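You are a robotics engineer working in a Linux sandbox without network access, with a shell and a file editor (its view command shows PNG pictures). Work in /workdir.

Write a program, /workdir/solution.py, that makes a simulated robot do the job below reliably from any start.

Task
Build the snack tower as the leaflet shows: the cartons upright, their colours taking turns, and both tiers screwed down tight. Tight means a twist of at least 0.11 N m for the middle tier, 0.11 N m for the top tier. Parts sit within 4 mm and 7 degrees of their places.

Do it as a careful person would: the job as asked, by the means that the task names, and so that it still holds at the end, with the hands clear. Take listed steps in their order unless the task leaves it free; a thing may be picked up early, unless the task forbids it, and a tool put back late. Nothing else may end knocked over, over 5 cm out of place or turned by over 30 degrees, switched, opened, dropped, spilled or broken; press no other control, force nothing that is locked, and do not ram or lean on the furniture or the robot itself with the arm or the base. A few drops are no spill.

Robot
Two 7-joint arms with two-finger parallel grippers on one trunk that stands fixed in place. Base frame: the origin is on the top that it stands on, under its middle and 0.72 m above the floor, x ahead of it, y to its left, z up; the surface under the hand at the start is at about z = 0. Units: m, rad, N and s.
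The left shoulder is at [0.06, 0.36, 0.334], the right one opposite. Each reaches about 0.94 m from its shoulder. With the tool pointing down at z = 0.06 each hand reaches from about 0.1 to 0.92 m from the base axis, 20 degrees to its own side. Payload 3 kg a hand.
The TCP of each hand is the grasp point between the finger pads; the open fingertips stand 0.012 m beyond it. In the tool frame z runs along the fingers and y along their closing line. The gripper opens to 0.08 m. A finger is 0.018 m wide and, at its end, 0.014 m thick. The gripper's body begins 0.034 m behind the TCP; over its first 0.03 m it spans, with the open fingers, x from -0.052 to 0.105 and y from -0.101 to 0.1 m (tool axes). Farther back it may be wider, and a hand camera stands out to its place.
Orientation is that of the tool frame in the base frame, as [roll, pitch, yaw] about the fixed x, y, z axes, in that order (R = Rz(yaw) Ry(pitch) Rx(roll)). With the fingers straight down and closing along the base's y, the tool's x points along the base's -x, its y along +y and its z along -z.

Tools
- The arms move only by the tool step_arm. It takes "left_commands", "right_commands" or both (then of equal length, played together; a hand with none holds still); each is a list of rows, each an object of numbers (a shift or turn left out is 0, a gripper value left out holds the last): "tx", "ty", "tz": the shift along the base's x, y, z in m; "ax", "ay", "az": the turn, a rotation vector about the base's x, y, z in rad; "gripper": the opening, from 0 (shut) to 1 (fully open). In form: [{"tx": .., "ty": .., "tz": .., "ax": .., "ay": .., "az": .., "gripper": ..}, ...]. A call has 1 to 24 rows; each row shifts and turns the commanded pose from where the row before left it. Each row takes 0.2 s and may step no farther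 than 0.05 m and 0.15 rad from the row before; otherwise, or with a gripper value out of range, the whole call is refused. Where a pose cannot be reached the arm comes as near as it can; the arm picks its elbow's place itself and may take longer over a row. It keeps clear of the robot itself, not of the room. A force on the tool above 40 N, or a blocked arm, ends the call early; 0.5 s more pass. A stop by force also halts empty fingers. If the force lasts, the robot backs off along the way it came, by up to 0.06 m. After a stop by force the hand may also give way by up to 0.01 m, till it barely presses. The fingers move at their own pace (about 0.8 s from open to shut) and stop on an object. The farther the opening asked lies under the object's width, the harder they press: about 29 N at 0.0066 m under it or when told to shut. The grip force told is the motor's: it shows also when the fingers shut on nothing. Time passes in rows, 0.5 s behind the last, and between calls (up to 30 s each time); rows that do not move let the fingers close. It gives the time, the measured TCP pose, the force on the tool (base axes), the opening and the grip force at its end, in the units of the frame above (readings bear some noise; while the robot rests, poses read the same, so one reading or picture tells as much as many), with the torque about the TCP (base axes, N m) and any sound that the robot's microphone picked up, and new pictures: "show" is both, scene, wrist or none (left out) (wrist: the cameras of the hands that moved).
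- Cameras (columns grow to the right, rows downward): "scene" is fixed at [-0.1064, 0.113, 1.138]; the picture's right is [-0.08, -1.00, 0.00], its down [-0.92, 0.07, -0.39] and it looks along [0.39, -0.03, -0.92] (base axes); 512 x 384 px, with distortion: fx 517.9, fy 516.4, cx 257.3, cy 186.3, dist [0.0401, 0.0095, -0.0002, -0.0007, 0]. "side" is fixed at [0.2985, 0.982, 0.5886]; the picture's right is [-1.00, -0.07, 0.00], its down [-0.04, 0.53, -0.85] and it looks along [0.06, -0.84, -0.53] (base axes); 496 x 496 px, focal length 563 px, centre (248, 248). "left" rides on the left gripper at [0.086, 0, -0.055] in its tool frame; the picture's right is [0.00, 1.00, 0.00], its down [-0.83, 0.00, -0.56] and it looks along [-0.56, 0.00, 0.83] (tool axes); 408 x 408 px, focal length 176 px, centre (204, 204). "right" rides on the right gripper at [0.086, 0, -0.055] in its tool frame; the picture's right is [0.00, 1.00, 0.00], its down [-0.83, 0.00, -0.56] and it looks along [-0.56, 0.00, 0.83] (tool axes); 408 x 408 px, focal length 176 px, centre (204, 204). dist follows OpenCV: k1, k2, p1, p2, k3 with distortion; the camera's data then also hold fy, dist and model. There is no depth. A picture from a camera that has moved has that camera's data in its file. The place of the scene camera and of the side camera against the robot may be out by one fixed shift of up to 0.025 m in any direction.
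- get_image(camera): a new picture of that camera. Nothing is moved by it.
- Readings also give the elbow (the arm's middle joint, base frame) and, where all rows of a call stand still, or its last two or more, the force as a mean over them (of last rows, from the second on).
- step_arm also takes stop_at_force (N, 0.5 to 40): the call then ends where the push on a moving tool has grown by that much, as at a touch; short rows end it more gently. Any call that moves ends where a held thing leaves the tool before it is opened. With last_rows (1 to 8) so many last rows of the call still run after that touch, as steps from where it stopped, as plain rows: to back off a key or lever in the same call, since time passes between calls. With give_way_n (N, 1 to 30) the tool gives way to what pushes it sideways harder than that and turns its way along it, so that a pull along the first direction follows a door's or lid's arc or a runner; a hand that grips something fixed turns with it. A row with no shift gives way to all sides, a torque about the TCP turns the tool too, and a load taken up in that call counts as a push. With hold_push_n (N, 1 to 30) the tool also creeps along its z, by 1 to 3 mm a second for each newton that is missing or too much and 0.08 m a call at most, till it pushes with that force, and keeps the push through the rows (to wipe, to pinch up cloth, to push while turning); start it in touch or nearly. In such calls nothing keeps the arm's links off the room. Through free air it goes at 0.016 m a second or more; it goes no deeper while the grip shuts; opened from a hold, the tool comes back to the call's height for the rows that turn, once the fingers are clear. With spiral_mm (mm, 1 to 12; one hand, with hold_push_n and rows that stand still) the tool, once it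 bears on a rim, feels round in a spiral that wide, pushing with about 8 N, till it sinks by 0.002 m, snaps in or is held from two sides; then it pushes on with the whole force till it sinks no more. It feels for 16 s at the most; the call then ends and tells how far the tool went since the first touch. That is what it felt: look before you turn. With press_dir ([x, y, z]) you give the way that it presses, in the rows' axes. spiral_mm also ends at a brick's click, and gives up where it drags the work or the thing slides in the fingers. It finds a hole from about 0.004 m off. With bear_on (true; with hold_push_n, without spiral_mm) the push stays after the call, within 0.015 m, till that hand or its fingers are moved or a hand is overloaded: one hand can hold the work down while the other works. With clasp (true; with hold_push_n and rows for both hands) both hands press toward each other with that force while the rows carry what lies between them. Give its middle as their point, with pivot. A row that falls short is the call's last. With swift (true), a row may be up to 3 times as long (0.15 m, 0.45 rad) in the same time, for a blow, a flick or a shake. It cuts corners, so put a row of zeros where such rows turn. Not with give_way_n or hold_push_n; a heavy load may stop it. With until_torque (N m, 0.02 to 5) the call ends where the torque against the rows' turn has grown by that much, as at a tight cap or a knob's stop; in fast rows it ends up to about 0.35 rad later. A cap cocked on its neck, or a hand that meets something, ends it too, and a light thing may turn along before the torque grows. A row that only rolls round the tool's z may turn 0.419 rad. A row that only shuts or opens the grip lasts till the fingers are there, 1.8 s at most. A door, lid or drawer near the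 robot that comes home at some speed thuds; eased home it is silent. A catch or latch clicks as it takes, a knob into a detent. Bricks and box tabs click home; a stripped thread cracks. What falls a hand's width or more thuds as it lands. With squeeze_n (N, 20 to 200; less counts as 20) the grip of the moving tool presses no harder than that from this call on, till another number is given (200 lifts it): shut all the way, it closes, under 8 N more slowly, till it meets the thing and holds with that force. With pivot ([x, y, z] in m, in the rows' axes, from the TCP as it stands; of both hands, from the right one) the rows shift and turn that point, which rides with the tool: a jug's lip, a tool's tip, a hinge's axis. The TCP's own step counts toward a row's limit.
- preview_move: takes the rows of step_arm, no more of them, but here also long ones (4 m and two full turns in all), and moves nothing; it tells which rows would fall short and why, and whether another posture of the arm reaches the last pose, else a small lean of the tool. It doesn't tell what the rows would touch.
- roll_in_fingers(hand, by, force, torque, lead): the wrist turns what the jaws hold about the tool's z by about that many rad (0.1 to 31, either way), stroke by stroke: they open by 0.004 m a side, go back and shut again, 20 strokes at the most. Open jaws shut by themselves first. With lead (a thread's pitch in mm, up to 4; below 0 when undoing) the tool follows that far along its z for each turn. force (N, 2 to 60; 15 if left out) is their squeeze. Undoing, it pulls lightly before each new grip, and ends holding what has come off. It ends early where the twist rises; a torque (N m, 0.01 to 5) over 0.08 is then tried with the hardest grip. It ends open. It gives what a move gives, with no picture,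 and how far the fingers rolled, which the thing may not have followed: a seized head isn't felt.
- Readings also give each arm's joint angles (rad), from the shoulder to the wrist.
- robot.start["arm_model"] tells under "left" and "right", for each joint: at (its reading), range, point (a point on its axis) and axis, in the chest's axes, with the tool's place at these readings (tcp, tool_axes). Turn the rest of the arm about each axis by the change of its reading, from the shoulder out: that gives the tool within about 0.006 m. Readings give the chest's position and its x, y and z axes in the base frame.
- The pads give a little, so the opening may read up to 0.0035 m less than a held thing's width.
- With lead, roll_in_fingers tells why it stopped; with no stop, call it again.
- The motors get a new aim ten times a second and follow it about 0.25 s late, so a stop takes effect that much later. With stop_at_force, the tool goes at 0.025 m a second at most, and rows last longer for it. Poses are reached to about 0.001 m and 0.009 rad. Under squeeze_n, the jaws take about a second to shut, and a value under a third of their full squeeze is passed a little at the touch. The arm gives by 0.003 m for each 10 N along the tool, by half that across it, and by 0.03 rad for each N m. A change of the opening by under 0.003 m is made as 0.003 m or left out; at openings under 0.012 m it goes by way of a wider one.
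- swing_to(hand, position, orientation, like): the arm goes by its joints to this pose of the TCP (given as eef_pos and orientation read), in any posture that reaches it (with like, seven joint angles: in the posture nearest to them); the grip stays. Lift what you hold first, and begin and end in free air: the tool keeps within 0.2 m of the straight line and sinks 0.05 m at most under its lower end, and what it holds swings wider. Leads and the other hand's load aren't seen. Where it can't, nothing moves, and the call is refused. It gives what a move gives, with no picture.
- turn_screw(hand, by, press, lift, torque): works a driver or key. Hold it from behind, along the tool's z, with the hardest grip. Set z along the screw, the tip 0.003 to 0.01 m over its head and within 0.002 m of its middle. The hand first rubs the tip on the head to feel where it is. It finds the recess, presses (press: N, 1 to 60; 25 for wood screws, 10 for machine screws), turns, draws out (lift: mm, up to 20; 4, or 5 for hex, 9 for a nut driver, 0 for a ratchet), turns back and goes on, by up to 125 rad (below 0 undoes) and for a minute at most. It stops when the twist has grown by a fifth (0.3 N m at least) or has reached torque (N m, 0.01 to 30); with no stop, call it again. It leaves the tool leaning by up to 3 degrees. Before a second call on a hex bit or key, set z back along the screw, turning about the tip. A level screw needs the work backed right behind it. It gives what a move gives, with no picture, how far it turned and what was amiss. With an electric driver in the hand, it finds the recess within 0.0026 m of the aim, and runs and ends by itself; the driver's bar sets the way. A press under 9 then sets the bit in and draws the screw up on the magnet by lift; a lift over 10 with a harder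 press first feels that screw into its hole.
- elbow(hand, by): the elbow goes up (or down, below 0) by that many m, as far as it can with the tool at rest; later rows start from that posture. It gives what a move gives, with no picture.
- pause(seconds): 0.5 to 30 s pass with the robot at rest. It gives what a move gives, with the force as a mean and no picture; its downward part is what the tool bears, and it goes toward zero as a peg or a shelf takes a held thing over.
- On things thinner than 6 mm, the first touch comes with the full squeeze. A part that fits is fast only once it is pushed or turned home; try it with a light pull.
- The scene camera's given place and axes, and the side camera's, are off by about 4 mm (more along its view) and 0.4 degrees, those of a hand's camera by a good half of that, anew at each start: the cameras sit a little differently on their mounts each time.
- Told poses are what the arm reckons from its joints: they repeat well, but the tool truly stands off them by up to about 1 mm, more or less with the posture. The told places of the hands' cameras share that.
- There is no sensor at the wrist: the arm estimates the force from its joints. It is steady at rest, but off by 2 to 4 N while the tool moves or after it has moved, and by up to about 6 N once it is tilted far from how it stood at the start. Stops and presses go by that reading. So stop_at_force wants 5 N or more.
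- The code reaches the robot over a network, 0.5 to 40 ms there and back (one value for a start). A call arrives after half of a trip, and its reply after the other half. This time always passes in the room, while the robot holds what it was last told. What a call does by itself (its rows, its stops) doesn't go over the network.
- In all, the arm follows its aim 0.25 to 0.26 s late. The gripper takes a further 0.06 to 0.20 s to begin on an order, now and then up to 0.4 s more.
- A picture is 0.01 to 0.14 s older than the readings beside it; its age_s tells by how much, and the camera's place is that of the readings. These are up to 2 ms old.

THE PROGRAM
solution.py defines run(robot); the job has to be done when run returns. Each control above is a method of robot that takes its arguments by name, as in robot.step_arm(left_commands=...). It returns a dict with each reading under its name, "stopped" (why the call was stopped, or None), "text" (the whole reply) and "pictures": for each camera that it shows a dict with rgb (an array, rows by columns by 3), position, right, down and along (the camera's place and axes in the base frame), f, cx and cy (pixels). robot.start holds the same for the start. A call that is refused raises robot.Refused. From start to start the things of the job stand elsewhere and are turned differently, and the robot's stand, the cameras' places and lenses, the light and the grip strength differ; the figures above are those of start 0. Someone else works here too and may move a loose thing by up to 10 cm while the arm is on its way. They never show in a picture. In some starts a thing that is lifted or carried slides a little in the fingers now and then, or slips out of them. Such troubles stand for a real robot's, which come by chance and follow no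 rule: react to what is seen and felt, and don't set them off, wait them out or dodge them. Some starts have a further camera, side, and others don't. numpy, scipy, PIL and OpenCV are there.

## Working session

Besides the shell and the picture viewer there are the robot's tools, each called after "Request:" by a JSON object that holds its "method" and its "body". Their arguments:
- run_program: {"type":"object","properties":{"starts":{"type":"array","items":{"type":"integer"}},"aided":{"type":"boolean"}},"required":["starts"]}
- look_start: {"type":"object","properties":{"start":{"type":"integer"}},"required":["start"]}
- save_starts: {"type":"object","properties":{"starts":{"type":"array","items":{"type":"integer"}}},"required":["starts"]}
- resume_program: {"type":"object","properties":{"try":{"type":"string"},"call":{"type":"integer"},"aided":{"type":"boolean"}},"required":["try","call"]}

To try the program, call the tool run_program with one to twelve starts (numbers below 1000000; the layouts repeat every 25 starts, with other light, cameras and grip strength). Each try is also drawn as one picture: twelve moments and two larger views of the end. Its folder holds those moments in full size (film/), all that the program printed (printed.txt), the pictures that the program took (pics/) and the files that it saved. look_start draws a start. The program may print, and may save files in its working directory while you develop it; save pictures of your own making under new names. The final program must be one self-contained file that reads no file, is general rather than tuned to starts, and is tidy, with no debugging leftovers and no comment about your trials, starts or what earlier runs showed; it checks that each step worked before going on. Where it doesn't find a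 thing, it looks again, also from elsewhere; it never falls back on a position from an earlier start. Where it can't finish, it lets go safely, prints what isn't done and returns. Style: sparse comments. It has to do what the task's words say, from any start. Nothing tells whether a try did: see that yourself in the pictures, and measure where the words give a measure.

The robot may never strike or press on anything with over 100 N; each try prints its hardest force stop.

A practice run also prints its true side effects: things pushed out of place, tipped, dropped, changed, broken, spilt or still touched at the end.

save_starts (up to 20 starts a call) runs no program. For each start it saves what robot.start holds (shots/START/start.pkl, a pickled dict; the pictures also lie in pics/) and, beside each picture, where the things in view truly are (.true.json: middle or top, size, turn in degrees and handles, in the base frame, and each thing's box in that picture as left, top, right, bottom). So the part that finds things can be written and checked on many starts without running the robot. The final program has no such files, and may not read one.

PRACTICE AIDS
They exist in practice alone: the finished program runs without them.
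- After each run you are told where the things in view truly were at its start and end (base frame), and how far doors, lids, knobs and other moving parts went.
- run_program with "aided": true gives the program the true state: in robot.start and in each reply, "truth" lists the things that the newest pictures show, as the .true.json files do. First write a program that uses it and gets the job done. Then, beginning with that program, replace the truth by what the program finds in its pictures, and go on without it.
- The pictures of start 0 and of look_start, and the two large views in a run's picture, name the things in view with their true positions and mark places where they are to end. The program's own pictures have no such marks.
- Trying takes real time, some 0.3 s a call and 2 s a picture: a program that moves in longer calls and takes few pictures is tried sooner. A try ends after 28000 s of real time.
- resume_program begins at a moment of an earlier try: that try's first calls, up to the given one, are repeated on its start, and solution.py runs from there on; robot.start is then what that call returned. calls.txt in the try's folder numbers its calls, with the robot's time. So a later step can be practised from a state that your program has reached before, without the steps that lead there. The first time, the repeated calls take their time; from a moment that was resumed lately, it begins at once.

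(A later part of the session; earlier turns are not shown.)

Request:
{"method": "run_program", "body": {"starts": [300,301,302,303,304,305,306,307,308,309,310,311]}}

```text
start 300: the program ran to its end; ended at 954 s after 654 calls; force stops 0; side effects: none; picture: runs/036_start300/film.png
truly, at the start (base frame, m): gold tower base middle [0.325, 0.135, 0.062], turned -92.0 degrees; red biscuit carton middle [0.438, 0.47, 0.052], turned -13.0 degrees; teal biscuit carton middle [0.176, 0.532, 0.024], turned 14.0 degrees; red biscuit carton middle [0.416, 0.393, 0.052], turned 110.0 degrees; teal biscuit carton middle [0.32, 0.357, 0.052], turned 26.0 degrees; red biscuit carton middle [0.539, 0.446, 0.024], turned 106.0 degrees; teal biscuit carton middle [0.427, 0.31, 0.052], turned 38.0 degrees; pink sweet carton middle [0.324, 0.506, 0.036], turned 44.0 degrees; yellow sweet carton middle [0.263, 0.287, 0.036], turned 89.0 degrees; pink sweet carton middle [0.409, 0.531, 0.036], turned -10.0 degrees; yellow sweet carton middle [0.307, 0.423, 0.036], turned -148.0 degrees; purple ribbon hoop middle [0.464, -0.385, 0.019], turned -162.0 degrees; orange lollipop middle [0.199, -0.289, 0.007], turned -26.0 degrees; orange lollipop middle [0.44, -0.25, 0.015], turned -167.0 degrees; orange lollipop middle [0.326, -0.369, 0.012], turned -172.0 degrees; middle tier middle [0.309, -0.08, 0.047], turned -94.0 degrees
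truly, at the end (base frame, m): gold tower base middle [0.324, 0.135, 0.062], turned -93.0 degrees; red biscuit carton middle [0.352, 0.081, 0.064], turned -152.0 degrees; teal biscuit carton middle [0.297, 0.19, 0.064], turned -152.0 degrees; red biscuit carton middle [0.357, 0.186, 0.064], turned -33.0 degrees; teal biscuit carton middle [0.291, 0.084, 0.064], turned -33.0 degrees; red biscuit carton middle [0.263, 0.138, 0.064], turned -94.0 degrees; teal biscuit carton middle [0.385, 0.133, 0.064], turned -93.0 degrees; pink sweet carton middle [0.302, 0.177, 0.146], turned -152.0 degrees; yellow sweet carton middle [0.282, 0.113, 0.146], turned 119.0 degrees; pink sweet carton middle [0.347, 0.094, 0.146], turned 28.0 degrees; yellow sweet carton middle [0.367, 0.158, 0.146], turned 119.0 degrees; purple ribbon hoop middle [0.329, 0.128, 0.043], turned 26.0 degrees; orange lollipop middle [0.336, 0.143, 0.232], turned -124.0 degrees; orange lollipop middle [0.312, 0.141, 0.232], turned -153.0 degrees; orange lollipop middle [0.323, 0.12, 0.232], turned -137.0 degrees; middle tier middle [0.324, 0.135, 0.151], turned -107.0 degrees
The snack tower is built.

start 301: the program ran to its end; ended at 959 s after 606 calls; force stops 0; side effects: none; picture: runs/036_start301/film.png
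truly, at the start (base frame, m): gold tower base middle [0.332, -0.095, 0.062], turned 9.0 degrees; red biscuit carton middle [0.254, 0.3, 0.052], turned -119.0 degrees; teal biscuit carton middle [0.247, 0.153, 0.052], turned 37.0 degrees; red biscuit carton middle [0.441, 0.064, 0.052], turned 22.0 degrees; teal biscuit carton middle [0.168, 0.07, 0.024], turned -176.0 degrees; red biscuit carton middle [0.495, 0.406, 0.024], turned -106.0 degrees; teal biscuit carton middle [0.315, 0.093, 0.052], turned 84.0 degrees; pink sweet carton middle [0.465, 0.281, 0.036], turned -15.0 degrees; yellow sweet carton middle [0.291, 0.204, 0.036], turned 18.0 degrees; pink sweet carton middle [0.24, 0.361, 0.028], turned -165.0 degrees; yellow sweet carton middle [0.408, 0.235, 0.036], turned 75.0 degrees; purple ribbon hoop middle [0.529, -0.506, 0.019], turned -101.0 degrees; orange lollipop middle [0.226, -0.497, 0.012], turned 105.0 degrees; orange lollipop middle [0.315, -0.49, 0.015], turned 5.0 degrees; orange lollipop middle [0.226, -0.556, 0.007], turned 15.0 degrees; middle tier middle [0.344, -0.333, 0.047], turned -97.0 degrees
truly, at the end (base frame, m): gold tower base middle [0.332, -0.095, 0.062], turned 8.0 degrees; red biscuit carton middle [0.389, -0.118, 0.064], turned -113.0 degrees; teal biscuit carton middle [0.275, -0.072, 0.064], turned -112.0 degrees; red biscuit carton middle [0.283, -0.133, 0.064], turned -52.0 degrees; teal biscuit carton middle [0.341, -0.155, 0.064], turned 8.0 degrees; red biscuit carton middle [0.324, -0.035, 0.064], turned -173.0 degrees; teal biscuit carton middle [0.381, -0.057, 0.064], turned 128.0 degrees; pink sweet carton middle [0.302, -0.058, 0.146], turned 39.0 degrees; yellow sweet carton middle [0.295, -0.125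, 0.146], turned 129.0 degrees; pink sweet carton middle [0.362, -0.132, 0.146], turned -141.0 degrees; yellow sweet carton middle [0.369, -0.064, 0.146], turned -51.0 degrees; purple ribbon hoop middle [0.331, -0.089, 0.043], turned -170.0 degrees; orange lollipop middle [0.339, -0.104, 0.232], turned -175.0 degrees; orange lollipop middle [0.317, -0.098, 0.232], turned 6.0 degrees; orange lollipop middle [0.334, -0.081, 0.232], turned -141.0 degrees; middle tier middle [0.332, -0.095, 0.151], turned 84.0 degrees
The snack tower is built.

start 302: the program ran to its end; ended at 565 s after 319 calls; force stops 0; side effects: none; picture: runs/036_start302/film.png
truly, at the start (base frame, m): gold tower base middle [0.343, -0.095, 0.062], turned 162.0 degrees; red biscuit carton middle [0.341, 0.076, 0.052], turned -152.0 degrees; teal biscuit carton middle [0.332, 0.31, 0.052], turned 33.0 degrees; red biscuit carton middle [0.507, 0.077, 0.039], turned -98.0 degrees; teal biscuit carton middle [0.49, 0.424, 0.024], turned 74.0 degrees; red biscuit carton middle [0.437, 0.276, 0.052], turned -111.0 degrees; teal biscuit carton middle [0.261, 0.145, 0.052], turned 87.0 degrees; pink sweet carton middle [0.36, 0.151, 0.036], turned 88.0 degrees; yellow sweet carton middle [0.251, 0.25, 0.036], turned -97.0 degrees; pink sweet carton middle [0.304, 0.147, 0.036], turned -56.0 degrees; yellow sweet carton middle [0.207, 0.108, 0.009], turned 60.0 degrees; purple ribbon hoop middle [0.506, -0.518, 0.019], turned -4.0 degrees; orange lollipop middle [0.353, -0.517, 0.015], turned 176.0 degrees; orange lollipop middle [0.156, -0.498, 0.007], turned -20.0 degrees; orange lollipop middle [0.216, -0.489, 0.007], turned -49.0 degrees; middle tier middle [0.316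, -0.318, 0.047], turned -3.0 degrees
truly, at the end (base frame, m): gold tower base middle [0.343, -0.095, 0.062], turned 162.0 degrees; red biscuit carton middle [0.361, -0.036, 0.064], turned -17.0 degrees; teal biscuit carton middle [0.325, -0.153, 0.064], turned 162.0 degrees; red biscuit carton middle [0.381, -0.136, 0.065], turned 42.0 degrees; teal biscuit carton middle [0.303, -0.049, 0.064], turned 42.0 degrees; red biscuit carton middle [0.284, -0.108, 0.064], turned 102.0 degrees; teal biscuit carton middle [0.403, -0.082, 0.064], turned 102.0 degrees; pink sweet carton middle [0.36, 0.151, 0.036], turned 88.0 degrees; yellow sweet carton middle [0.251, 0.25, 0.036], turned -97.0 degrees; pink sweet carton middle [0.304, 0.147, 0.036], turned -56.0 degrees; yellow sweet carton middle [0.207, 0.108, 0.009], turned 60.0 degrees; purple ribbon hoop middle [0.312, -0.102, 0.081], turned -76.0 degrees; orange lollipop middle [0.353, -0.517, 0.015], turned 176.0 degrees; orange lollipop middle [0.156, -0.498, 0.007], turned -20.0 degrees; orange lollipop middle [0.216, -0.489, 0.007], turned -49.0 degrees; middle tier middle [0.539, 0.37, 0.039], turned 134.0 degrees
Not done: 1 x red carton, 1 x hoop, 1 x middle tier (screwed tight), 2 x pink carton, 2 x yellow carton, 1 x top tier (screwed tight), 3 x lollipop

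start 303: the program ran to its end; ended at 1060 s after 702 calls; force stops 0; side effects: none; picture: runs/036_start303/film.png
truly, at the start (base frame, m): gold tower base middle [0.393, 0.059, 0.062], turned -171.0 degrees; red biscuit carton middle [0.467, 0.496, 0.052], turned -34.0 degrees; teal biscuit carton middle [0.421, 0.233, 0.052], turned 175.0 degrees; red biscuit carton middle [0.271, 0.278, 0.052], turned 119.0 degrees; teal biscuit carton middle [0.226, 0.503, 0.011], turned -137.0 degrees; red biscuit carton middle [0.329, 0.468, 0.052], turned -120.0 degrees; teal biscuit carton middle [0.384, 0.394, 0.052], turned -7.0 degrees; pink sweet carton middle [0.305, 0.339, 0.036], turned 118.0 degrees; yellow sweet carton middle [0.339, 0.296, 0.036], turned 83.0 degrees; pink sweet carton middle [0.253, 0.188, 0.009], turned 3.0 degrees; yellow sweet carton middle [0.382, 0.312, 0.036], turned 75.0 degrees; purple ribbon hoop middle [0.501, -0.373, 0.018], turned 53.0 degrees; orange lollipop middle [0.327, -0.281, 0.015], turned -3.0 degrees; orange lollipop middle [0.268, -0.357, 0.015], turned 8.0 degrees; orange lollipop middle [0.263, -0.276, 0.013], turned 133.0 degrees; middle tier middle [0.267, -0.154, 0.047], turned 174.0 degrees
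truly, at the end (base frame, m): gold tower base middle [0.392, 0.06, 0.062], turned -175.0 degrees; red biscuit carton middle [0.447, 0.035, 0.064], turned 65.0 degrees; teal biscuit carton middle [0.397, -0.001, 0.064], turned 5.0 degrees; red biscuit carton middle [0.343, 0.026, 0.064], turned -55.0 degrees; teal biscuit carton middle [0.443, 0.094, 0.064], turned -57.0 degrees; red biscuit carton middle [0.388, 0.121, 0.064], turned -175.0 degrees; teal biscuit carton middle [0.337, 0.086, 0.064], turned -115.0 degrees; pink sweet carton middle [0.387, 0.107, 0.146], turned -173.0 degrees; yellow sweet carton middle [0.44, 0.065, 0.146], turned 97.0 degrees; pink sweet carton middle [0.398, 0.012, 0.146], turned -174.0 degrees; yellow sweet carton middle [0.345, 0.054, 0.146], turned -83.0 degrees; purple ribbon hoop middle [0.398, 0.057, 0.043], turned 65.0 degrees; orange lollipop middle [0.389, 0.072, 0.232], turned -167.0 degrees; orange lollipop middle [0.381, 0.05, 0.232], turned 8.0 degrees; orange lollipop middle [0.407, 0.055, 0.232], turned -149.0 degrees; middle tier middle [0.392, 0.06, 0.151], turned -38.0 degrees
The snack tower is built.

start 304: the program ran to its end; ended at 1104 s after 749 calls; force stops 0; side effects: none; picture: runs/036_start304/film.png
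truly, at the start (base frame, m): gold tower base middle [0.372, 0.105, 0.062], turned 89.0 degrees; red biscuit carton middle [0.412, 0.519, 0.052], turned 116.0 degrees; teal biscuit carton middle [0.187, 0.42, 0.011], turned 84.0 degrees; red biscuit carton middle [0.5, 0.295, 0.037], turned -88.0 degrees; teal biscuit carton middle [0.308, 0.318, 0.052], turned -179.0 degrees; red biscuit carton middle [0.524, 0.507, 0.011], turned 108.0 degrees; teal biscuit carton middle [0.333, 0.519, 0.052], turned 67.0 degrees; pink sweet carton middle [0.305, 0.446, 0.036], turned -41.0 degrees; yellow sweet carton middle [0.273, 0.228, 0.009], turned 42.0 degrees; pink sweet carton middle [0.243, 0.518, 0.036], turned 9.0 degrees; yellow sweet carton middle [0.325, 0.228, 0.019], turned 105.0 degrees; purple ribbon hoop middle [0.484, -0.364, 0.019], turned 112.0 degrees; orange lollipop middle [0.28, -0.356, 0.015], turned -168.0 degrees; orange lollipop middle [0.342, -0.302, 0.015], turned -54.0 degrees; orange lollipop middle [0.395, -0.199, 0.015], turned 125.0 degrees; middle tier middle [0.255, -0.151, 0.046], turned -102.0 degrees
truly, at the end (base frame, m): gold tower base middle [0.372, 0.106, 0.062], turned 88.0 degrees; red biscuit carton middle [0.434, 0.105, 0.064], turned 88.0 degrees; teal biscuit carton middle [0.403, 0.158, 0.064], turned 148.0 degrees; red biscuit carton middle [0.34, 0.054, 0.064], turned -31.0 degrees; teal biscuit carton middle [0.311, 0.108, 0.064], turned -92.0 degrees; red biscuit carton middle [0.343, 0.16, 0.064], turned 28.0 degrees; teal biscuit carton middle [0.401, 0.053, 0.064], turned 28.0 degrees; pink sweet carton middle [0.325, 0.111, 0.146], turned 83.0 degrees; yellow sweet carton middle [0.377, 0.155, 0.146], turned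 -6.0 degrees; pink sweet carton middle [0.419, 0.101, 0.146], turned -96.0 degrees; yellow sweet carton middle [0.367, 0.059, 0.146], turned 173.0 degrees; purple ribbon hoop middle [0.369, 0.115, 0.043], turned -150.0 degrees; orange lollipop middle [0.364, 0.095, 0.232], turned -18.0 degrees; orange lollipop middle [0.383, 0.106, 0.232], turned -89.0 degrees; orange lollipop middle [0.366, 0.12, 0.232], turned -160.0 degrees; middle tier middle [0.372, 0.106, 0.151], turned -51.0 degrees
The snack tower is built.

start 305: the program ran to its end; ended at 982 s after 634 calls; force stops 0; side effects: none; picture: runs/036_start305/film.png
truly, at the start (base frame, m): gold tower base middle [0.254, 0.002, 0.062], turned 97.0 degrees; red biscuit carton middle [0.436, 0.445, 0.052], turned 179.0 degrees; teal biscuit carton middle [0.411, 0.225, 0.052], turned -44.0 degrees; red biscuit carton middle [0.502, 0.228, 0.039], turned -103.0 degrees; teal biscuit carton middle [0.416, 0.314, 0.052], turned -72.0 degrees; red biscuit carton middle [0.257, 0.188, 0.052], turned -98.0 degrees; teal biscuit carton middle [0.332, 0.336, 0.052], turned 101.0 degrees; pink sweet carton middle [0.209, 0.404, 0.009], turned -72.0 degrees; yellow sweet carton middle [0.281, 0.352, 0.036], turned 115.0 degrees; pink sweet carton middle [0.317, 0.421, 0.036], turned -144.0 degrees; yellow sweet carton middle [0.318, 0.172, 0.036], turned -122.0 degrees; purple ribbon hoop middle [0.46, -0.447, 0.019], turned -148.0 degrees; orange lollipop middle [0.245, -0.418, 0.012], turned 120.0 degrees; orange lollipop middle [0.302, -0.295, 0.015], turned -86.0 degrees; orange lollipop middle [0.23, -0.355, 0.007], turned -3.0 degrees; middle tier middle [0.34, -0.218, 0.047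], turned -91.0 degrees
truly, at the end (base frame, m): gold tower base middle [0.254, 0.001, 0.062], turned 92.0 degrees; red biscuit carton middle [0.288, -0.051, 0.064], turned -148.0 degrees; teal biscuit carton middle [0.226, -0.053, 0.064], turned -28.0 degrees; red biscuit carton middle [0.194, -0.002, 0.064], turned 93.0 degrees; teal biscuit carton middle [0.316, 0.003, 0.064], turned 93.0 degrees; red biscuit carton middle [0.284, 0.055, 0.064], turned -28.0 degrees; teal biscuit carton middle [0.222, 0.053, 0.064], turned -148.0 degrees; pink sweet carton middle [0.214, -0.027, 0.146], turned 125.0 degrees; yellow sweet carton middle [0.282, -0.038, 0.146], turned 35.0 degrees; pink sweet carton middle [0.294, 0.028, 0.146], turned -55.0 degrees; yellow sweet carton middle [0.227, 0.039, 0.146], turned -145.0 degrees; purple ribbon hoop middle [0.25, 0.0, 0.043], turned -86.0 degrees; orange lollipop middle [0.239, 0.006, 0.232], turned 141.0 degrees; orange lollipop middle [0.264, 0.011, 0.232], turned 88.0 degrees; orange lollipop middle [0.257, -0.013, 0.232], turned 141.0 degrees; middle tier middle [0.254, 0.001, 0.151], turned -100.0 degrees
The snack tower is built.

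start 306: the program ran to its end; ended at 1355 s after 869 calls; force stops 0; side effects: none; picture: runs/036_start306/film.png
truly, at the start (base frame, m): gold tower base middle [0.316, -0.083, 0.062], turned -180.0 degrees; red biscuit carton middle [0.446, 0.149, 0.052], turned -111.0 degrees; teal biscuit carton middle [0.226, 0.401, 0.011], turned -138.0 degrees; red biscuit carton middle [0.31, 0.287, 0.052], turned -149.0 degrees; teal biscuit carton middle [0.179, 0.092, 0.024], turned 5.0 degrees; red biscuit carton middle [0.394, 0.207, 0.052], turned -113.0 degrees; teal biscuit carton middle [0.379, 0.118, 0.052], turned -89.0 degrees; pink sweet carton middle [0.329, 0.202, 0.036], turned 175.0 degrees; yellow sweet carton middle [0.217, 0.231, 0.009], turned 55.0 degrees; pink sweet carton middle [0.379, 0.035, 0.009], turned -127.0 degrees; yellow sweet carton middle [0.213, 0.281, 0.009], turned 83.0 degrees; purple ribbon hoop middle [0.488, -0.56, 0.017], turned -146.0 degrees; orange lollipop middle [0.323, -0.481, 0.015], turned 3.0 degrees; orange lollipop middle [0.172, -0.445, 0.013], turned 169.0 degrees; orange lollipop middle [0.346, -0.624, 0.007], turned 162.0 degrees; middle tier middle [0.243, -0.314, 0.047], turned 94.0 degrees
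truly, at the end (base frame, m): gold tower base middle [0.317, -0.083, 0.062], turned -180.0 degrees; red biscuit carton middle [0.264, -0.053, 0.064], turned -120.0 degrees; teal biscuit carton middle [0.37, -0.113, 0.064], turned -121.0 degrees; red biscuit carton middle [0.369, -0.053, 0.064], turned 121.0 degrees; teal biscuit carton middle [0.264, -0.113, 0.064], turned -58.0 degrees; red biscuit carton middle [0.317, -0.143, 0.064], turned 0.0 degrees; teal biscuit carton middle [0.317, -0.023, 0.064], turned -179.0 degrees; pink sweet carton middle [0.365, -0.083, 0.146], turned -89.0 degrees; yellow sweet carton middle [0.317, -0.035, 0.146], turned -179.0 degrees; pink sweet carton middle [0.269, -0.085, 0.146], turned 91.0 degrees; yellow sweet carton middle [0.317, -0.131, 0.146], turned -180.0 degrees; purple ribbon hoop middle [0.323, -0.077, 0.043], turned 120.0 degrees; orange lollipop middle [0.308, -0.074, 0.232], turned -157.0 degrees; orange lollipop middle [0.31, -0.097, 0.232], turned -114.0 degrees; orange lollipop middle [0.331, -0.081, 0.232], turned 111.0 degrees; middle tier middle [0.317, -0.083, 0.151], turned -44.0 degrees
The snack tower is built.

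start 307: the program ran to its end; ended at 1023 s after 681 calls; force stops 0; side effects: none; picture: runs/036_start307/film.png
truly, at the start (base frame, m): gold tower base middle [0.296, -0.083, 0.062], turned 72.0 degrees; red biscuit carton middle [0.414, 0.234, 0.052], turned -85.0 degrees; teal biscuit carton middle [0.286, 0.422, 0.024], turned -92.0 degrees; red biscuit carton middle [0.372, 0.299, 0.052], turned -9.0 degrees; teal biscuit carton middle [0.413, 0.149, 0.052], turned 79.0 degrees; red biscuit carton middle [0.504, 0.194, 0.034], turned -90.0 degrees; teal biscuit carton middle [0.17, 0.202, 0.02], turned -66.0 degrees; pink sweet carton middle [0.31, 0.262, 0.036], turned -145.0 degrees; yellow sweet carton middle [0.449, 0.3, 0.036], turned 147.0 degrees; pink sweet carton middle [0.206, 0.262, 0.009], turned -70.0 degrees; yellow sweet carton middle [0.317, 0.093, 0.036], turned 86.0 degrees; purple ribbon hoop middle [0.481, -0.547, 0.019], turned 83.0 degrees; orange lollipop middle [0.159, -0.518, 0.007], turned 30.0 degrees; orange lollipop middle [0.234, -0.454, 0.007], turned 16.0 degrees; orange lollipop middle [0.325, -0.529, 0.046], turned -78.0 degrees; middle tier middle [0.34, -0.32, 0.047], turned -87.0 degrees
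truly, at the end (base frame, m): gold tower base middle [0.296, -0.084, 0.062], turned 71.0 degrees; red biscuit carton middle [0.342, -0.044, 0.064], turned -49.0 degrees; teal biscuit carton middle [0.353, -0.103, 0.064], turned -109.0 degrees; red biscuit carton middle [0.239, -0.064, 0.064], turned -109.0 degrees; teal biscuit carton middle [0.285, -0.024, 0.064], turned -168.0 degrees; red biscuit carton middle [0.308, -0.143, 0.064], turned 11.0 degrees; teal biscuit carton middle [0.251, -0.123, 0.064], turned 131.0 degrees; pink sweet carton middle [0.31, -0.038, 0.146], turned -16.0 degrees; yellow sweet carton middle [0.251, -0.071, 0.146], turned 73.0 degrees; pink sweet carton middle [0.283, -0.129, 0.146], turned 164.0 degrees; yellow sweet carton middle [0.342, -0.096, 0.146], turned 74.0 degrees; purple ribbon hoop middle [0.304, -0.079, 0.043], turned 134.0 degrees; orange lollipop middle [0.307, -0.095, 0.232], turned -113.0 degrees; orange lollipop middle [0.284, -0.089, 0.232], turned -95.0 degrees; orange lollipop middle [0.298, -0.07, 0.232], turned -119.0 degrees; middle tier middle [0.296, -0.084, 0.151], turned -151.0 degrees
The snack tower is built.

start 308: the program ran to its end; ended at 857 s after 568 calls; force stops 0; side effects: none; picture: runs/036_start308/film.png
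truly, at the start (base frame, m): gold tower base middle [0.353, -0.004, 0.062], turned 4.0 degrees; red biscuit carton middle [0.448, 0.304, 0.052], turned 22.0 degrees; teal biscuit carton middle [0.241, 0.323, 0.052], turned 75.0 degrees; red biscuit carton middle [0.417, 0.226, 0.052], turned 2.0 degrees; teal biscuit carton middle [0.334, 0.289, 0.052], turned 151.0 degrees; red biscuit carton middle [0.284, 0.235, 0.052], turned 64.0 degrees; teal biscuit carton middle [0.357, 0.333, 0.052], turned -2.0 degrees; pink sweet carton middle [0.458, 0.353, 0.036], turned 17.0 degrees; yellow sweet carton middle [0.422, 0.474, 0.009], turned 169.0 degrees; pink sweet carton middle [0.251, 0.411, 0.036], turned 85.0 degrees; yellow sweet carton middle [0.363, 0.393, 0.036], turned 149.0 degrees; purple ribbon hoop middle [0.479, -0.399, 0.019], turned 176.0 degrees; orange lollipop middle [0.276, -0.327, 0.015], turned -6.0 degrees; orange lollipop middle [0.359, -0.432, 0.015], turned 83.0 degrees; orange lollipop middle [0.327, -0.479, 0.01], turned -62.0 degrees; middle tier middle [0.34, -0.223, 0.047], turned -88.0 degrees
truly, at the end (base frame, m): gold tower base middle [0.352, -0.005, 0.062], turned 3.0 degrees; red biscuit carton middle [0.404, 0.028, 0.064], turned 123.0 degrees; teal biscuit carton middle [0.301, -0.038, 0.064], turned -59.0 degrees; red biscuit carton middle [0.356, -0.065, 0.064], turned -177.0 degrees; teal biscuit carton middle [0.407, -0.032, 0.064], turned -117.0 degrees; red biscuit carton middle [0.299, 0.023, 0.064], turned -117.0 degrees; teal biscuit carton middle [0.35, 0.056, 0.064], turned 3.0 degrees; pink sweet carton middle [0.305, -0.008, 0.146], turned 94.0 degrees; yellow sweet carton middle [0.349, 0.043, 0.146],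 turned 3.0 degrees; pink sweet carton middle [0.4, 0.0, 0.146], turned 95.0 degrees; yellow sweet carton middle [0.356, -0.052, 0.146], turned -176.0 degrees; purple ribbon hoop middle [0.347, -0.005, 0.043], turned -118.0 degrees; orange lollipop middle [0.355, -0.019, 0.232], turned -46.0 degrees; orange lollipop middle [0.365, 0.005, 0.232], turned -171.0 degrees; orange lollipop middle [0.342, 0.0, 0.232], turned -170.0 degrees; middle tier middle [0.352, -0.005, 0.151], turned -41.0 degrees
The snack tower is built.

start 309: the program ran to its end; ended at 1105 s after 736 calls; force stops 0; side effects: none; picture: runs/036_start309/film.png
truly, at the start (base frame, m): gold tower base middle [0.358, 0.01, 0.062], turned -90.0 degrees; red biscuit carton middle [0.466, 0.393, 0.052], turned -129.0 degrees; teal biscuit carton middle [0.191, 0.273, 0.011], turned 126.0 degrees; red biscuit carton middle [0.399, 0.12, 0.028], turned -11.0 degrees; teal biscuit carton middle [0.297, 0.338, 0.052], turned 174.0 degrees; red biscuit carton middle [0.211, 0.098, 0.024], turned -115.0 degrees; teal biscuit carton middle [0.502, 0.169, 0.049], turned 172.0 degrees; pink sweet carton middle [0.286, 0.445, 0.036], turned 28.0 degrees; yellow sweet carton middle [0.434, 0.498, 0.009], turned 163.0 degrees; pink sweet carton middle [0.208, 0.236, 0.019], turned -130.0 degrees; yellow sweet carton middle [0.441, 0.226, 0.036], turned 42.0 degrees; purple ribbon hoop middle [0.519, -0.438, 0.019], turned 69.0 degrees; orange lollipop middle [0.302, -0.402, 0.012], turned 159.0 degrees; orange lollipop middle [0.41, -0.299, 0.015], turned 85.0 degrees; orange lollipop middle [0.312, -0.469, 0.01], turned -120.0 degrees; middle tier middle [0.376, -0.184, 0.047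], turned 98.0 degrees
truly, at the end (base frame, m): gold tower base middle [0.358, 0.01, 0.062], turned -93.0 degrees; red biscuit carton middle [0.298, 0.013, 0.064], turned -93.0 degrees; teal biscuit carton middle [0.42, 0.007, 0.064], turned -93.0 degrees; red biscuit carton middle [0.391, 0.062, 0.064], turned -33.0 degrees; teal biscuit carton middle [0.326, -0.04, 0.064], turned 147.0 degrees; red biscuit carton middle [0.386, -0.043, 0.064], turned -153.0 degrees; teal biscuit carton middle [0.331, 0.065, 0.064], turned 27.0 degrees; pink sweet carton middle [0.373, -0.035, 0.146], turned -162.0 degrees; yellow sweet carton middle [0.313, -0.004, 0.146], turned -72.0 degrees; pink sweet carton middle [0.344, 0.056, 0.146], turned 18.0 degrees; yellow sweet carton middle [0.403, 0.026, 0.146], turned -72.0 degrees; purple ribbon hoop middle [0.362, 0.006, 0.043], turned 28.0 degrees; orange lollipop middle [0.37, -0.001, 0.232], turned -138.0 degrees; orange lollipop middle [0.359, 0.023, 0.232], turned -178.0 degrees; orange lollipop middle [0.345, 0.005, 0.232], turned 138.0 degrees; middle tier middle [0.358, 0.01, 0.151], turned 63.0 degrees
The snack tower is built.

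start 310: the program ran to its end; ended at 1063 s after 703 calls; force stops 0; side effects: none; picture: runs/036_start310/film.png
truly, at the start (base frame, m): gold tower base middle [0.292, -0.091, 0.062], turned -179.0 degrees; red biscuit carton middle [0.436, 0.334, 0.052], turned -29.0 degrees; teal biscuit carton middle [0.38, 0.019, 0.021], turned -24.0 degrees; red biscuit carton middle [0.536, 0.283, 0.024], turned 13.0 degrees; teal biscuit carton middle [0.244, 0.025, 0.023], turned -8.0 degrees; red biscuit carton middle [0.341, 0.207, 0.052], turned -43.0 degrees; teal biscuit carton middle [0.334, 0.133, 0.052], turned 178.0 degrees; pink sweet carton middle [0.212, 0.366, 0.009], turned -140.0 degrees; yellow sweet carton middle [0.204, 0.264, 0.009], turned 110.0 degrees; pink sweet carton middle [0.49, 0.161, 0.009], turned 86.0 degrees; yellow sweet carton middle [0.311, 0.269, 0.036], turned -47.0 degrees; purple ribbon hoop middle [0.473, -0.575, 0.019], turned -157.0 degrees; orange lollipop middle [0.334, -0.528, 0.015], turned 38.0 degrees; orange lollipop middle [0.427, -0.333, 0.015], turned -4.0 degrees; orange lollipop middle [0.247, -0.447, 0.012], turned 120.0 degrees; middle tier middle [0.317, -0.343, 0.047], turned -88.0 degrees
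truly, at the end (base frame, m): gold tower base middle [0.293, -0.091, 0.062], turned 180.0 degrees; red biscuit carton middle [0.241, -0.06, 0.064], turned -120.0 degrees; teal biscuit carton middle [0.346, -0.122, 0.064], turned -120.0 degrees; red biscuit carton middle [0.292, -0.152, 0.064], turned -1.0 degrees; teal biscuit carton middle [0.24, -0.121, 0.064], turned -60.0 degrees; red biscuit carton middle [0.345, -0.061, 0.064], turned -60.0 degrees; teal biscuit carton middle [0.292, -0.03, 0.064], turned 180.0 degrees; pink sweet carton middle [0.294, -0.138, 0.146], turned -179.0 degrees; yellow sweet carton middle [0.245, -0.091, 0.146], turned -90.0 degrees; pink sweet carton middle [0.292, -0.043, 0.146], turned 1.0 degrees; yellow sweet carton middle [0.34, -0.09, 0.146], turned 91.0 degrees; purple ribbon hoop middle [0.296, -0.098, 0.043], turned -2.0 degrees; orange lollipop middle [0.306, -0.098, 0.232], turned -153.0 degrees; orange lollipop middle [0.291, -0.076, 0.232], turned -133.0 degrees; orange lollipop middle [0.283, -0.097, 0.232], turned -155.0 degrees; middle tier middle [0.293, -0.091, 0.151], turned -44.0 degrees
The snack tower is built.

start 311: the program ran to its end; ended at 1143 s after 766 calls; force stops 0; side effects: none; picture: runs/036_start311/film.png
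truly, at the start (base frame, m): gold tower base middle [0.342, -0.006, 0.062], turned -94.0 degrees; red biscuit carton middle [0.433, 0.13, 0.011], turned -37.0 degrees; teal biscuit carton middle [0.353, 0.442, 0.052], turned 110.0 degrees; red biscuit carton middle [0.47, 0.42, 0.052], turned -130.0 degrees; teal biscuit carton middle [0.187, 0.266, 0.011], turned -56.0 degrees; red biscuit carton middle [0.464, 0.353, 0.052], turned 94.0 degrees; teal biscuit carton middle [0.363, 0.243, 0.052], turned -95.0 degrees; pink sweet carton middle [0.213, 0.239, 0.024], turned 74.0 degrees; yellow sweet carton middle [0.303, 0.312, 0.036], turned 19.0 degrees; pink sweet carton middle [0.365, 0.342, 0.036], turned 156.0 degrees; yellow sweet carton middle [0.283, 0.446, 0.036], turned 96.0 degrees; purple ribbon hoop middle [0.475, -0.447, 0.017], turned -38.0 degrees; orange lollipop middle [0.313, -0.452, 0.015], turned 115.0 degrees; orange lollipop middle [0.29, -0.372, 0.015], turned 9.0 degrees; orange lollipop middle [0.225, -0.347, 0.012], turned 19.0 degrees; middle tier middle [0.278, -0.225, 0.047], turned 1.0 degrees
truly, at the end (base frame, m): gold tower base middle [0.281, 0.039, 0.062], turned -95.0 degrees; red biscuit carton middle [0.307, -0.017, 0.064], turned -154.0 degrees; teal biscuit carton middle [0.247, -0.012, 0.064], turned -35.0 degrees; red biscuit carton middle [0.316, 0.089, 0.064], turned -34.0 degrees; teal biscuit carton middle [0.342, 0.034, 0.064], turned -95.0 degrees; red biscuit carton middle [0.221, 0.044, 0.064], turned -94.0 degrees; teal biscuit carton middle [0.255, 0.094, 0.064], turned -155.0 degrees; pink sweet carton middle [0.329, 0.038, 0.146], turned 88.0 degrees; yellow sweet carton middle [0.283, 0.086, 0.146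], turned 178.0 degrees; pink sweet carton middle [0.233, 0.041, 0.146], turned -92.0 degrees; yellow sweet carton middle [0.28, -0.008, 0.146], turned -1.0 degrees; purple ribbon hoop middle [0.282, 0.035, 0.043], turned 28.0 degrees; orange lollipop middle [0.294, 0.044, 0.232], turned -154.0 degrees; orange lollipop middle [0.272, 0.047, 0.232], turned 119.0 degrees; orange lollipop middle [0.281, 0.023, 0.232], turned -41.0 degrees; middle tier middle [0.281, 0.039, 0.151], turned 133.0 degrees
The snack tower is built.
```

View /workdir/runs/036_start302/film.png

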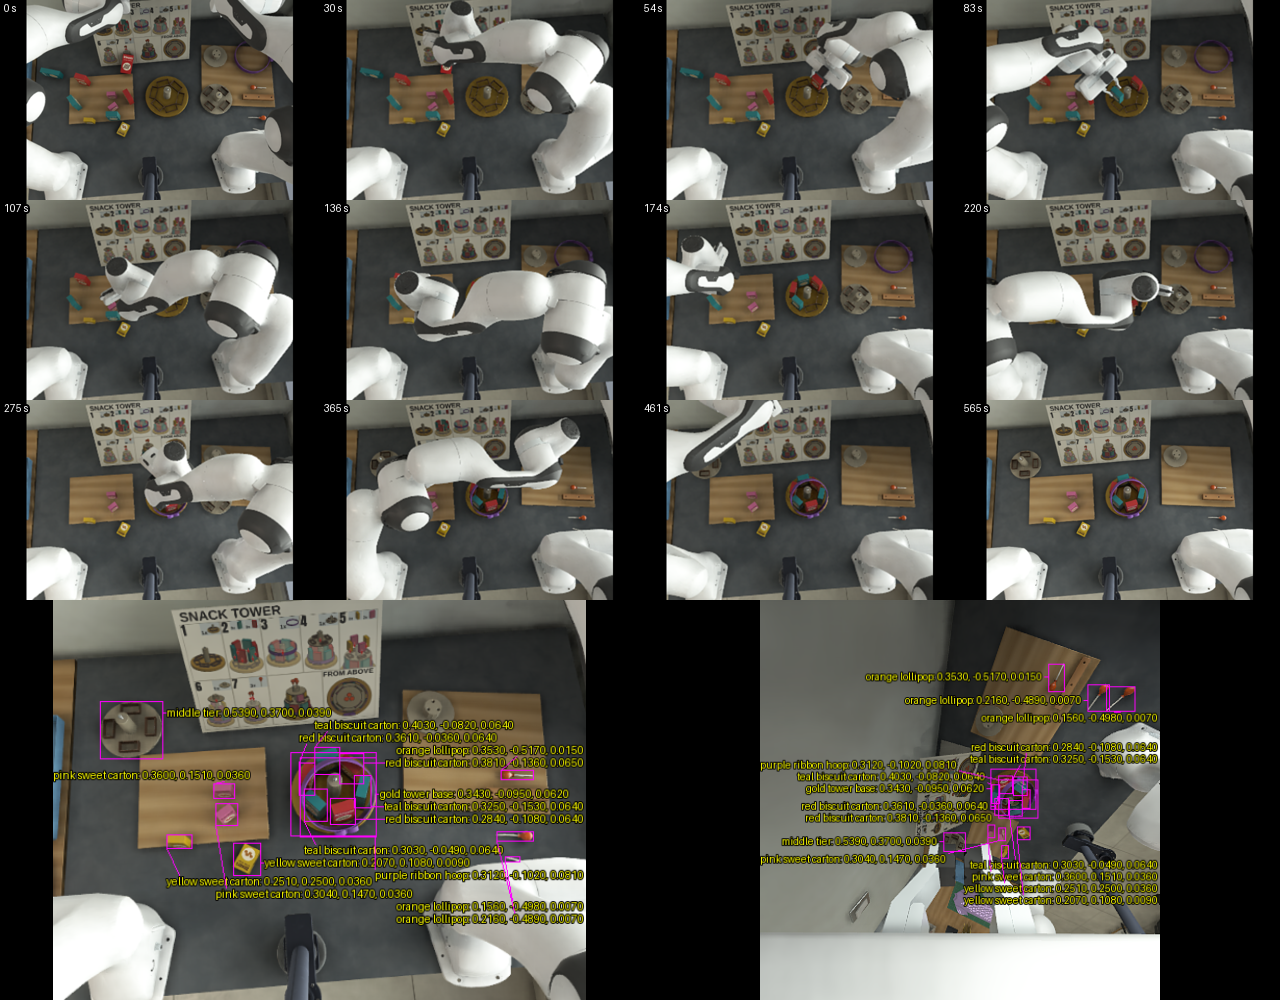

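```bash
cd /workdir; cp -r src src_036; ls runs/036_start302/pics | wc -l; ls runs/036_start302/pics | tail -4; sed -n '165,319p' runs/036_start302/calls.txt | cut -c1-60 | awk '{printf "%s %s %s| ", $1, $4, $5}'; head -c 600 runs/036_start302/calls.txt
```

```text
236
361_right.json
361_right.png
363_right.json
363_right.png
165 step_arm | 166 step_arm | 167 swing_to | 168 get_image | 169 swing_to | 170 swing_to | 171 swing_to | 172 swing_to | 173 get_image | 174 step_arm | 175 get_image | 176 step_arm | 177 step_arm | 178 step_arm | 179 step_arm | 180 step_arm | 181 get_image | 182 swing_to | 183 get_image | 184 swing_to | 185 get_image | 186 swing_to | 187 get_image | 188 swing_to | 189 swing_to | 190 swing_to | 191 step_arm | 192 get_image | 193 step_arm | 194 get_image | 195 step_arm | 196 step_arm | 197 step_arm | 198 swing_to | 199 get_image | 200 swing_to | 201 swing_to | 202 swing_to | 203 get_image | 204 step_arm | 205 get_image | 206 step_arm | 207 step_arm | 208 get_image | 209 step_arm | 210 step_arm | 211 swing_to | 212 get_image | 213 swing_to | 214 swing_to | 215 get_image | 216 swing_to | 217 get_image | 218 swing_to | 219 get_image | 220 swing_to | 221 get_image | 222 swing_to | 223 get_image | 224 swing_to | 225 get_image | 226 swing_to | 227 get_image | 228 swing_to | 229 get_image | 230 swing_to | 231 get_image | 232 swing_to | 233 get_image | 234 swing_to | 235 get_image | 236 swing_to | 237 swing_to | 238 get_image | 239 swing_to | 240 get_image | 241 swing_to | 242 get_image | 243 swing_to | 244 get_image | 245 swing_to | 246 get_image | 247 swing_to | 248 get_image | 249 swing_to | 250 get_image | 251 swing_to | 252 swing_to | 253 get_image | 254 swing_to | 255 get_image | 256 swing_to | 257 get_image | 258 swing_to | 259 get_image | 260 swing_to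 | 261 get_image | 262 swing_to | 263 swing_to | 264 swing_to | 265 get_image | 266 swing_to | 267 swing_to | 268 get_image | 269 swing_to | 270 swing_to | 271 swing_to | 272 swing_to | 273 get_image | 274 swing_to | 275 swing_to | 276 swing_to | 277 get_image | 278 swing_to | 279 swing_to | 280 swing_to | 281 get_image | 282 swing_to | 283 swing_to | 284 get_image | 285 swing_to | 286 get_image | 287 swing_to | 288 get_image | 289 swing_to | 290 get_image | 291 swing_to | 292 get_image | 293 swing_to | 294 get_image | 295 swing_to | 296 swing_to | 297 get_image | 298 swing_to | 299 swing_to | 300 get_image | 301 swing_to | 302 swing_to | 303 swing_to | 304 get_image | 305 swing_to | 306 swing_to | 307 get_image | 308 swing_to | 309 get_image | 310 swing_to | 311 get_image | 312 swing_to | 313 get_image | 314 swing_to | 315 get_image | 316 swing_to | 317 get_image | 318 swing_to | 1 2.5 s step_arm
2 2.5 s get_image
3 2.6 s get_image
4 5.1 s step_arm
5 5.1 s get_image
6 5.2 s get_image
7 6.8 s step_arm
8 6.8 s get_image
9 6.8 s get_image
10 8.8 s step_arm
11 8.8 s get_image
12 8.9 s get_image
13 10.9 s step_arm
14 11.0 s get_image
15 11.0 s get_image
16 12.6 s step_arm
17 12.6 s get_image
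18 12.7 s get_image
19 24.5 s swing_to
20 27.1 s swing_to
21 30.3 s swing_to
22 31.4 s step_arm
23 31.4 s get_image
24 35.8 s step_arm
25 35.9 s get_image
26 39.5 s step_arm
27 41.0 s step_arm
28 42.1 s step_arm
29 43.2 s swing_to
30 43.2 s get_image
31 48.4 s swing_to
32 48.4 s get_ima
```

```bash
cd /workdir && sed -n 300,420p src/s9*
```

```text
        if carrier and thing.kind == 'hoop':
            self.hook(T @ self.hold)
        elif not self.arms.step({self.hand: raised(T, entry)}, 0.006):
            self.arms.feel(self.hand, raised(T, entry), T)
        self.look()
        short = max((thing.T - visit.T)[2, 3], (self.arms.tool(self.hand) - T)[2, 3] * (thing.kind != 'hoop'))
        if short > 0.0045 or lean(inv(visit.T) @ thing.T) > 0.17:
            self.misses += 1
            if carrier or self.misses < 10:
                self.arms.step({self.hand: raised(T, visit.lift)}, 0.01)
                raise Setback('it did not go in')
        if carrier and thing.kind in TIERS:
            self.held, thing.seated = None, True
            return self.screw(thing, visit)
        thing.T = raised(placed(thing.T, pos(T @ self.hold)),
                         visit.T[2, 3] - (T @ self.hold)[2, 3] - (step.release if carrier else 0))
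        thing.views, thing.times_set_aside = [], thing.times_set_aside + (not carrier)
        thing.T = level(thing.T) if carrier else thing.T
        self.let_go(visit)
        return self.confirm_seat(thing, self.hand) if carrier else self.look(thing)

    def watch(self, visit, hole):
        """Holds a lollipop well above a hole and measures with the other hand's camera how it hangs there."""
        def look():
            arms.call('pause', seconds=0.5)
            seen = self.look(hand=watcher)
            self.expect_no_change()
            return seen

        arms, hand, watcher = self.arms, self.hand, OTHER[self.hand]
        high = eased(hand, visit.q, raised(visit.tool, hole[2] + STICK + 0.074 - visit.T[2, 3]))
        shown = raised(tool_at(hand, high), -0.012)
        arm = arm_solids(hand, np.array([visit.q, high, visit.laden_hover]), hand_at(np.eye(4), visit.opening))
        marks = np.vstack([hole + 0.002 * UP, apply(shown @ self.hold, np.outer([-STICK, -0.035, -HEAD], UP))])
        self.travel(hand, visit.laden_hover)
        arms.grip(watcher, 0.08)
        views, backgrounds = [], []
        for post in watch_postures(watcher, self.scene.obstacles(self.held), arm, marks):
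            self.hop(visit.laden_hover)
            try:
                self.route(watcher, post)
            except Refusal:
                continue
            background = look()
            self.hop(high)
            arms.step({hand: shown}, 0.006)
            if centre_on_hole(view := look(), hole):
                view.T = shown @ inv(arms.tool(hand)) @ view.T
                views, backgrounds = views + [view], backgrounds + [background]
        if len(views) < 2:
            self.scene.carrier('lollipop').doubted = True
            raise Refusal('the hole is not seen from two sides')
        found = fit_held_lollipop(shown @ self.hold, views, backgrounds)
        if found.quality < 0.8:
            raise Setback('the stick is not to be seen')
        self.hold = inv(shown) @ found.T

    def plant(self, move):
        arms, hand = self.arms, self.hand
        lollipop, visit, depth = move.thing, move.end, HOLE_DEPTH - STEP_OF['lollipop'].release
        self.aim, self.misses = (hand, visit.tool), self.misses + 1
        self.watch(visit, pos(raised(visit.T, depth - STICK)))
        T = visit.T @ rz(heading(inv(visit.T) @ visit.tool @ self.hold)) @ inv(self.hold)
        if differ(T, visit.tool, 0.007, 0.2):
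            raise Setback('it hangs otherwise than thought')
        self.descend(visit, raised(T, visit.lift))
        for height in (0.008, 0.005, 0.003):
            arms.step({hand: raised(T, depth + height)}, 0.005, 0.05)
        if arms.feel(hand, raised(T, depth), T) > 0.005:
            arms.step({hand: raised(T, visit.lift)}, 0.008)
            raise Setback('the stick did not go in')
        lollipop.T, lollipop.views = raised(T @ self.hold, depth - HOLE_DEPTH), []
        self.let_go(visit)
        self.confirm_seat(lollipop, OTHER[hand])

    def confirm_seat(self, thing, hand):
        """Looks at a thing that was let go over its seat; the hoop, and what isn't seen there, is sought afresh."""
        if thing.kind != 'hoop':
            view = self.look(thing, hand)
            if thing.kind in CARTONS and thing.quality < 0.68 and not thing.doubted:
                self.scene.refine(thing, self.look_at(pos(raised(thing.T, 0.025))[None], np.ones(1), [view]))
            if not thing.doubted:
                self.scene.try_seat(thing)
        if not thing.seated:
            thing.lose()

    def hook(self, goal):
        far = unit(pos(goal - goal @ inv(self.hold)) * (1, 1, 0))
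        for shift, rise, dip in HOOKING:
            T = at(*shift * far + rise * UP) @ dipped(goal, goal @ inv(self.hold), goal, dip * DEG) @ inv(self.hold)
            stopped = self.arms.step({self.hand: T}, 0.005, 0.05, stop_at_force=8)
            if stopped and SLIPPED not in stopped:
                break

    def screw(self, tier, visit):
        """Turns a gripped tier down in strokes till it resists with the full twist."""
        arms, hand, sense = self.arms, self.hand, SENSE[self.hand][6]
        first, last = np.sort(np.array([LOWEST[6], HIGHEST[6]]) * sense) + (0.3, -0.3)
        down, holds = pos(self.scene.carrier(tier.kind).T @ STEP_OF[tier.kind].seats[0] @ visit.grasp['T']), 0
        for _ in range(14):
            if last - arms.q(hand)[6] * sense < 0.5:
                tool, back = arms.tool(hand), (arms.q(hand)[6] * sense - first) // (np.pi / 6) * np.pi / 6
                arms.grip(hand, visit.grasp['width'] + 0.014)
                arms.play(hand, [{'az': back / 13}] * 13)
                arms.step({hand: at(*down[:2], tool[2, 3]) @ rz(heading(tool @ DOWN) + back) @ DOWN}, 0.01)
                self.close_on(tier, visit)
            before, brisk = arms.q(hand)[6] * sense, tier.turned < THREAD_TURN - 2.5
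            arc = min(last - before, THREAD_TURN - 2 - tier.turned if brisk else 2.4)
            count = int(arc / (0.4 if brisk else 0.11)) + 1
            stopped = arms.play(hand, [{'az': -arc / count}] * count, hold_push_n=4, until_torque=TWIST)
            tier.turned += arms.q(hand)[6] * sense - before
            holds = holds + 1 if 'torque' in str(stopped) else 0
            if holds == 2:
                tier.tight = tier.turned > THREAD_TURN - 4 or arms.tool(hand)[2, 3] < down[2] + 0.0015
                if tier.tight:
                    break
                # Resistance before the thread's end: ease the tier back so that it rights itself.
                arms.play(hand, [{'az': 0.1}] * 3)
                holds = 0
        self.let_go(visit)
        self.scene.settle_tier(tier, arms.picture(hand)[1])
```

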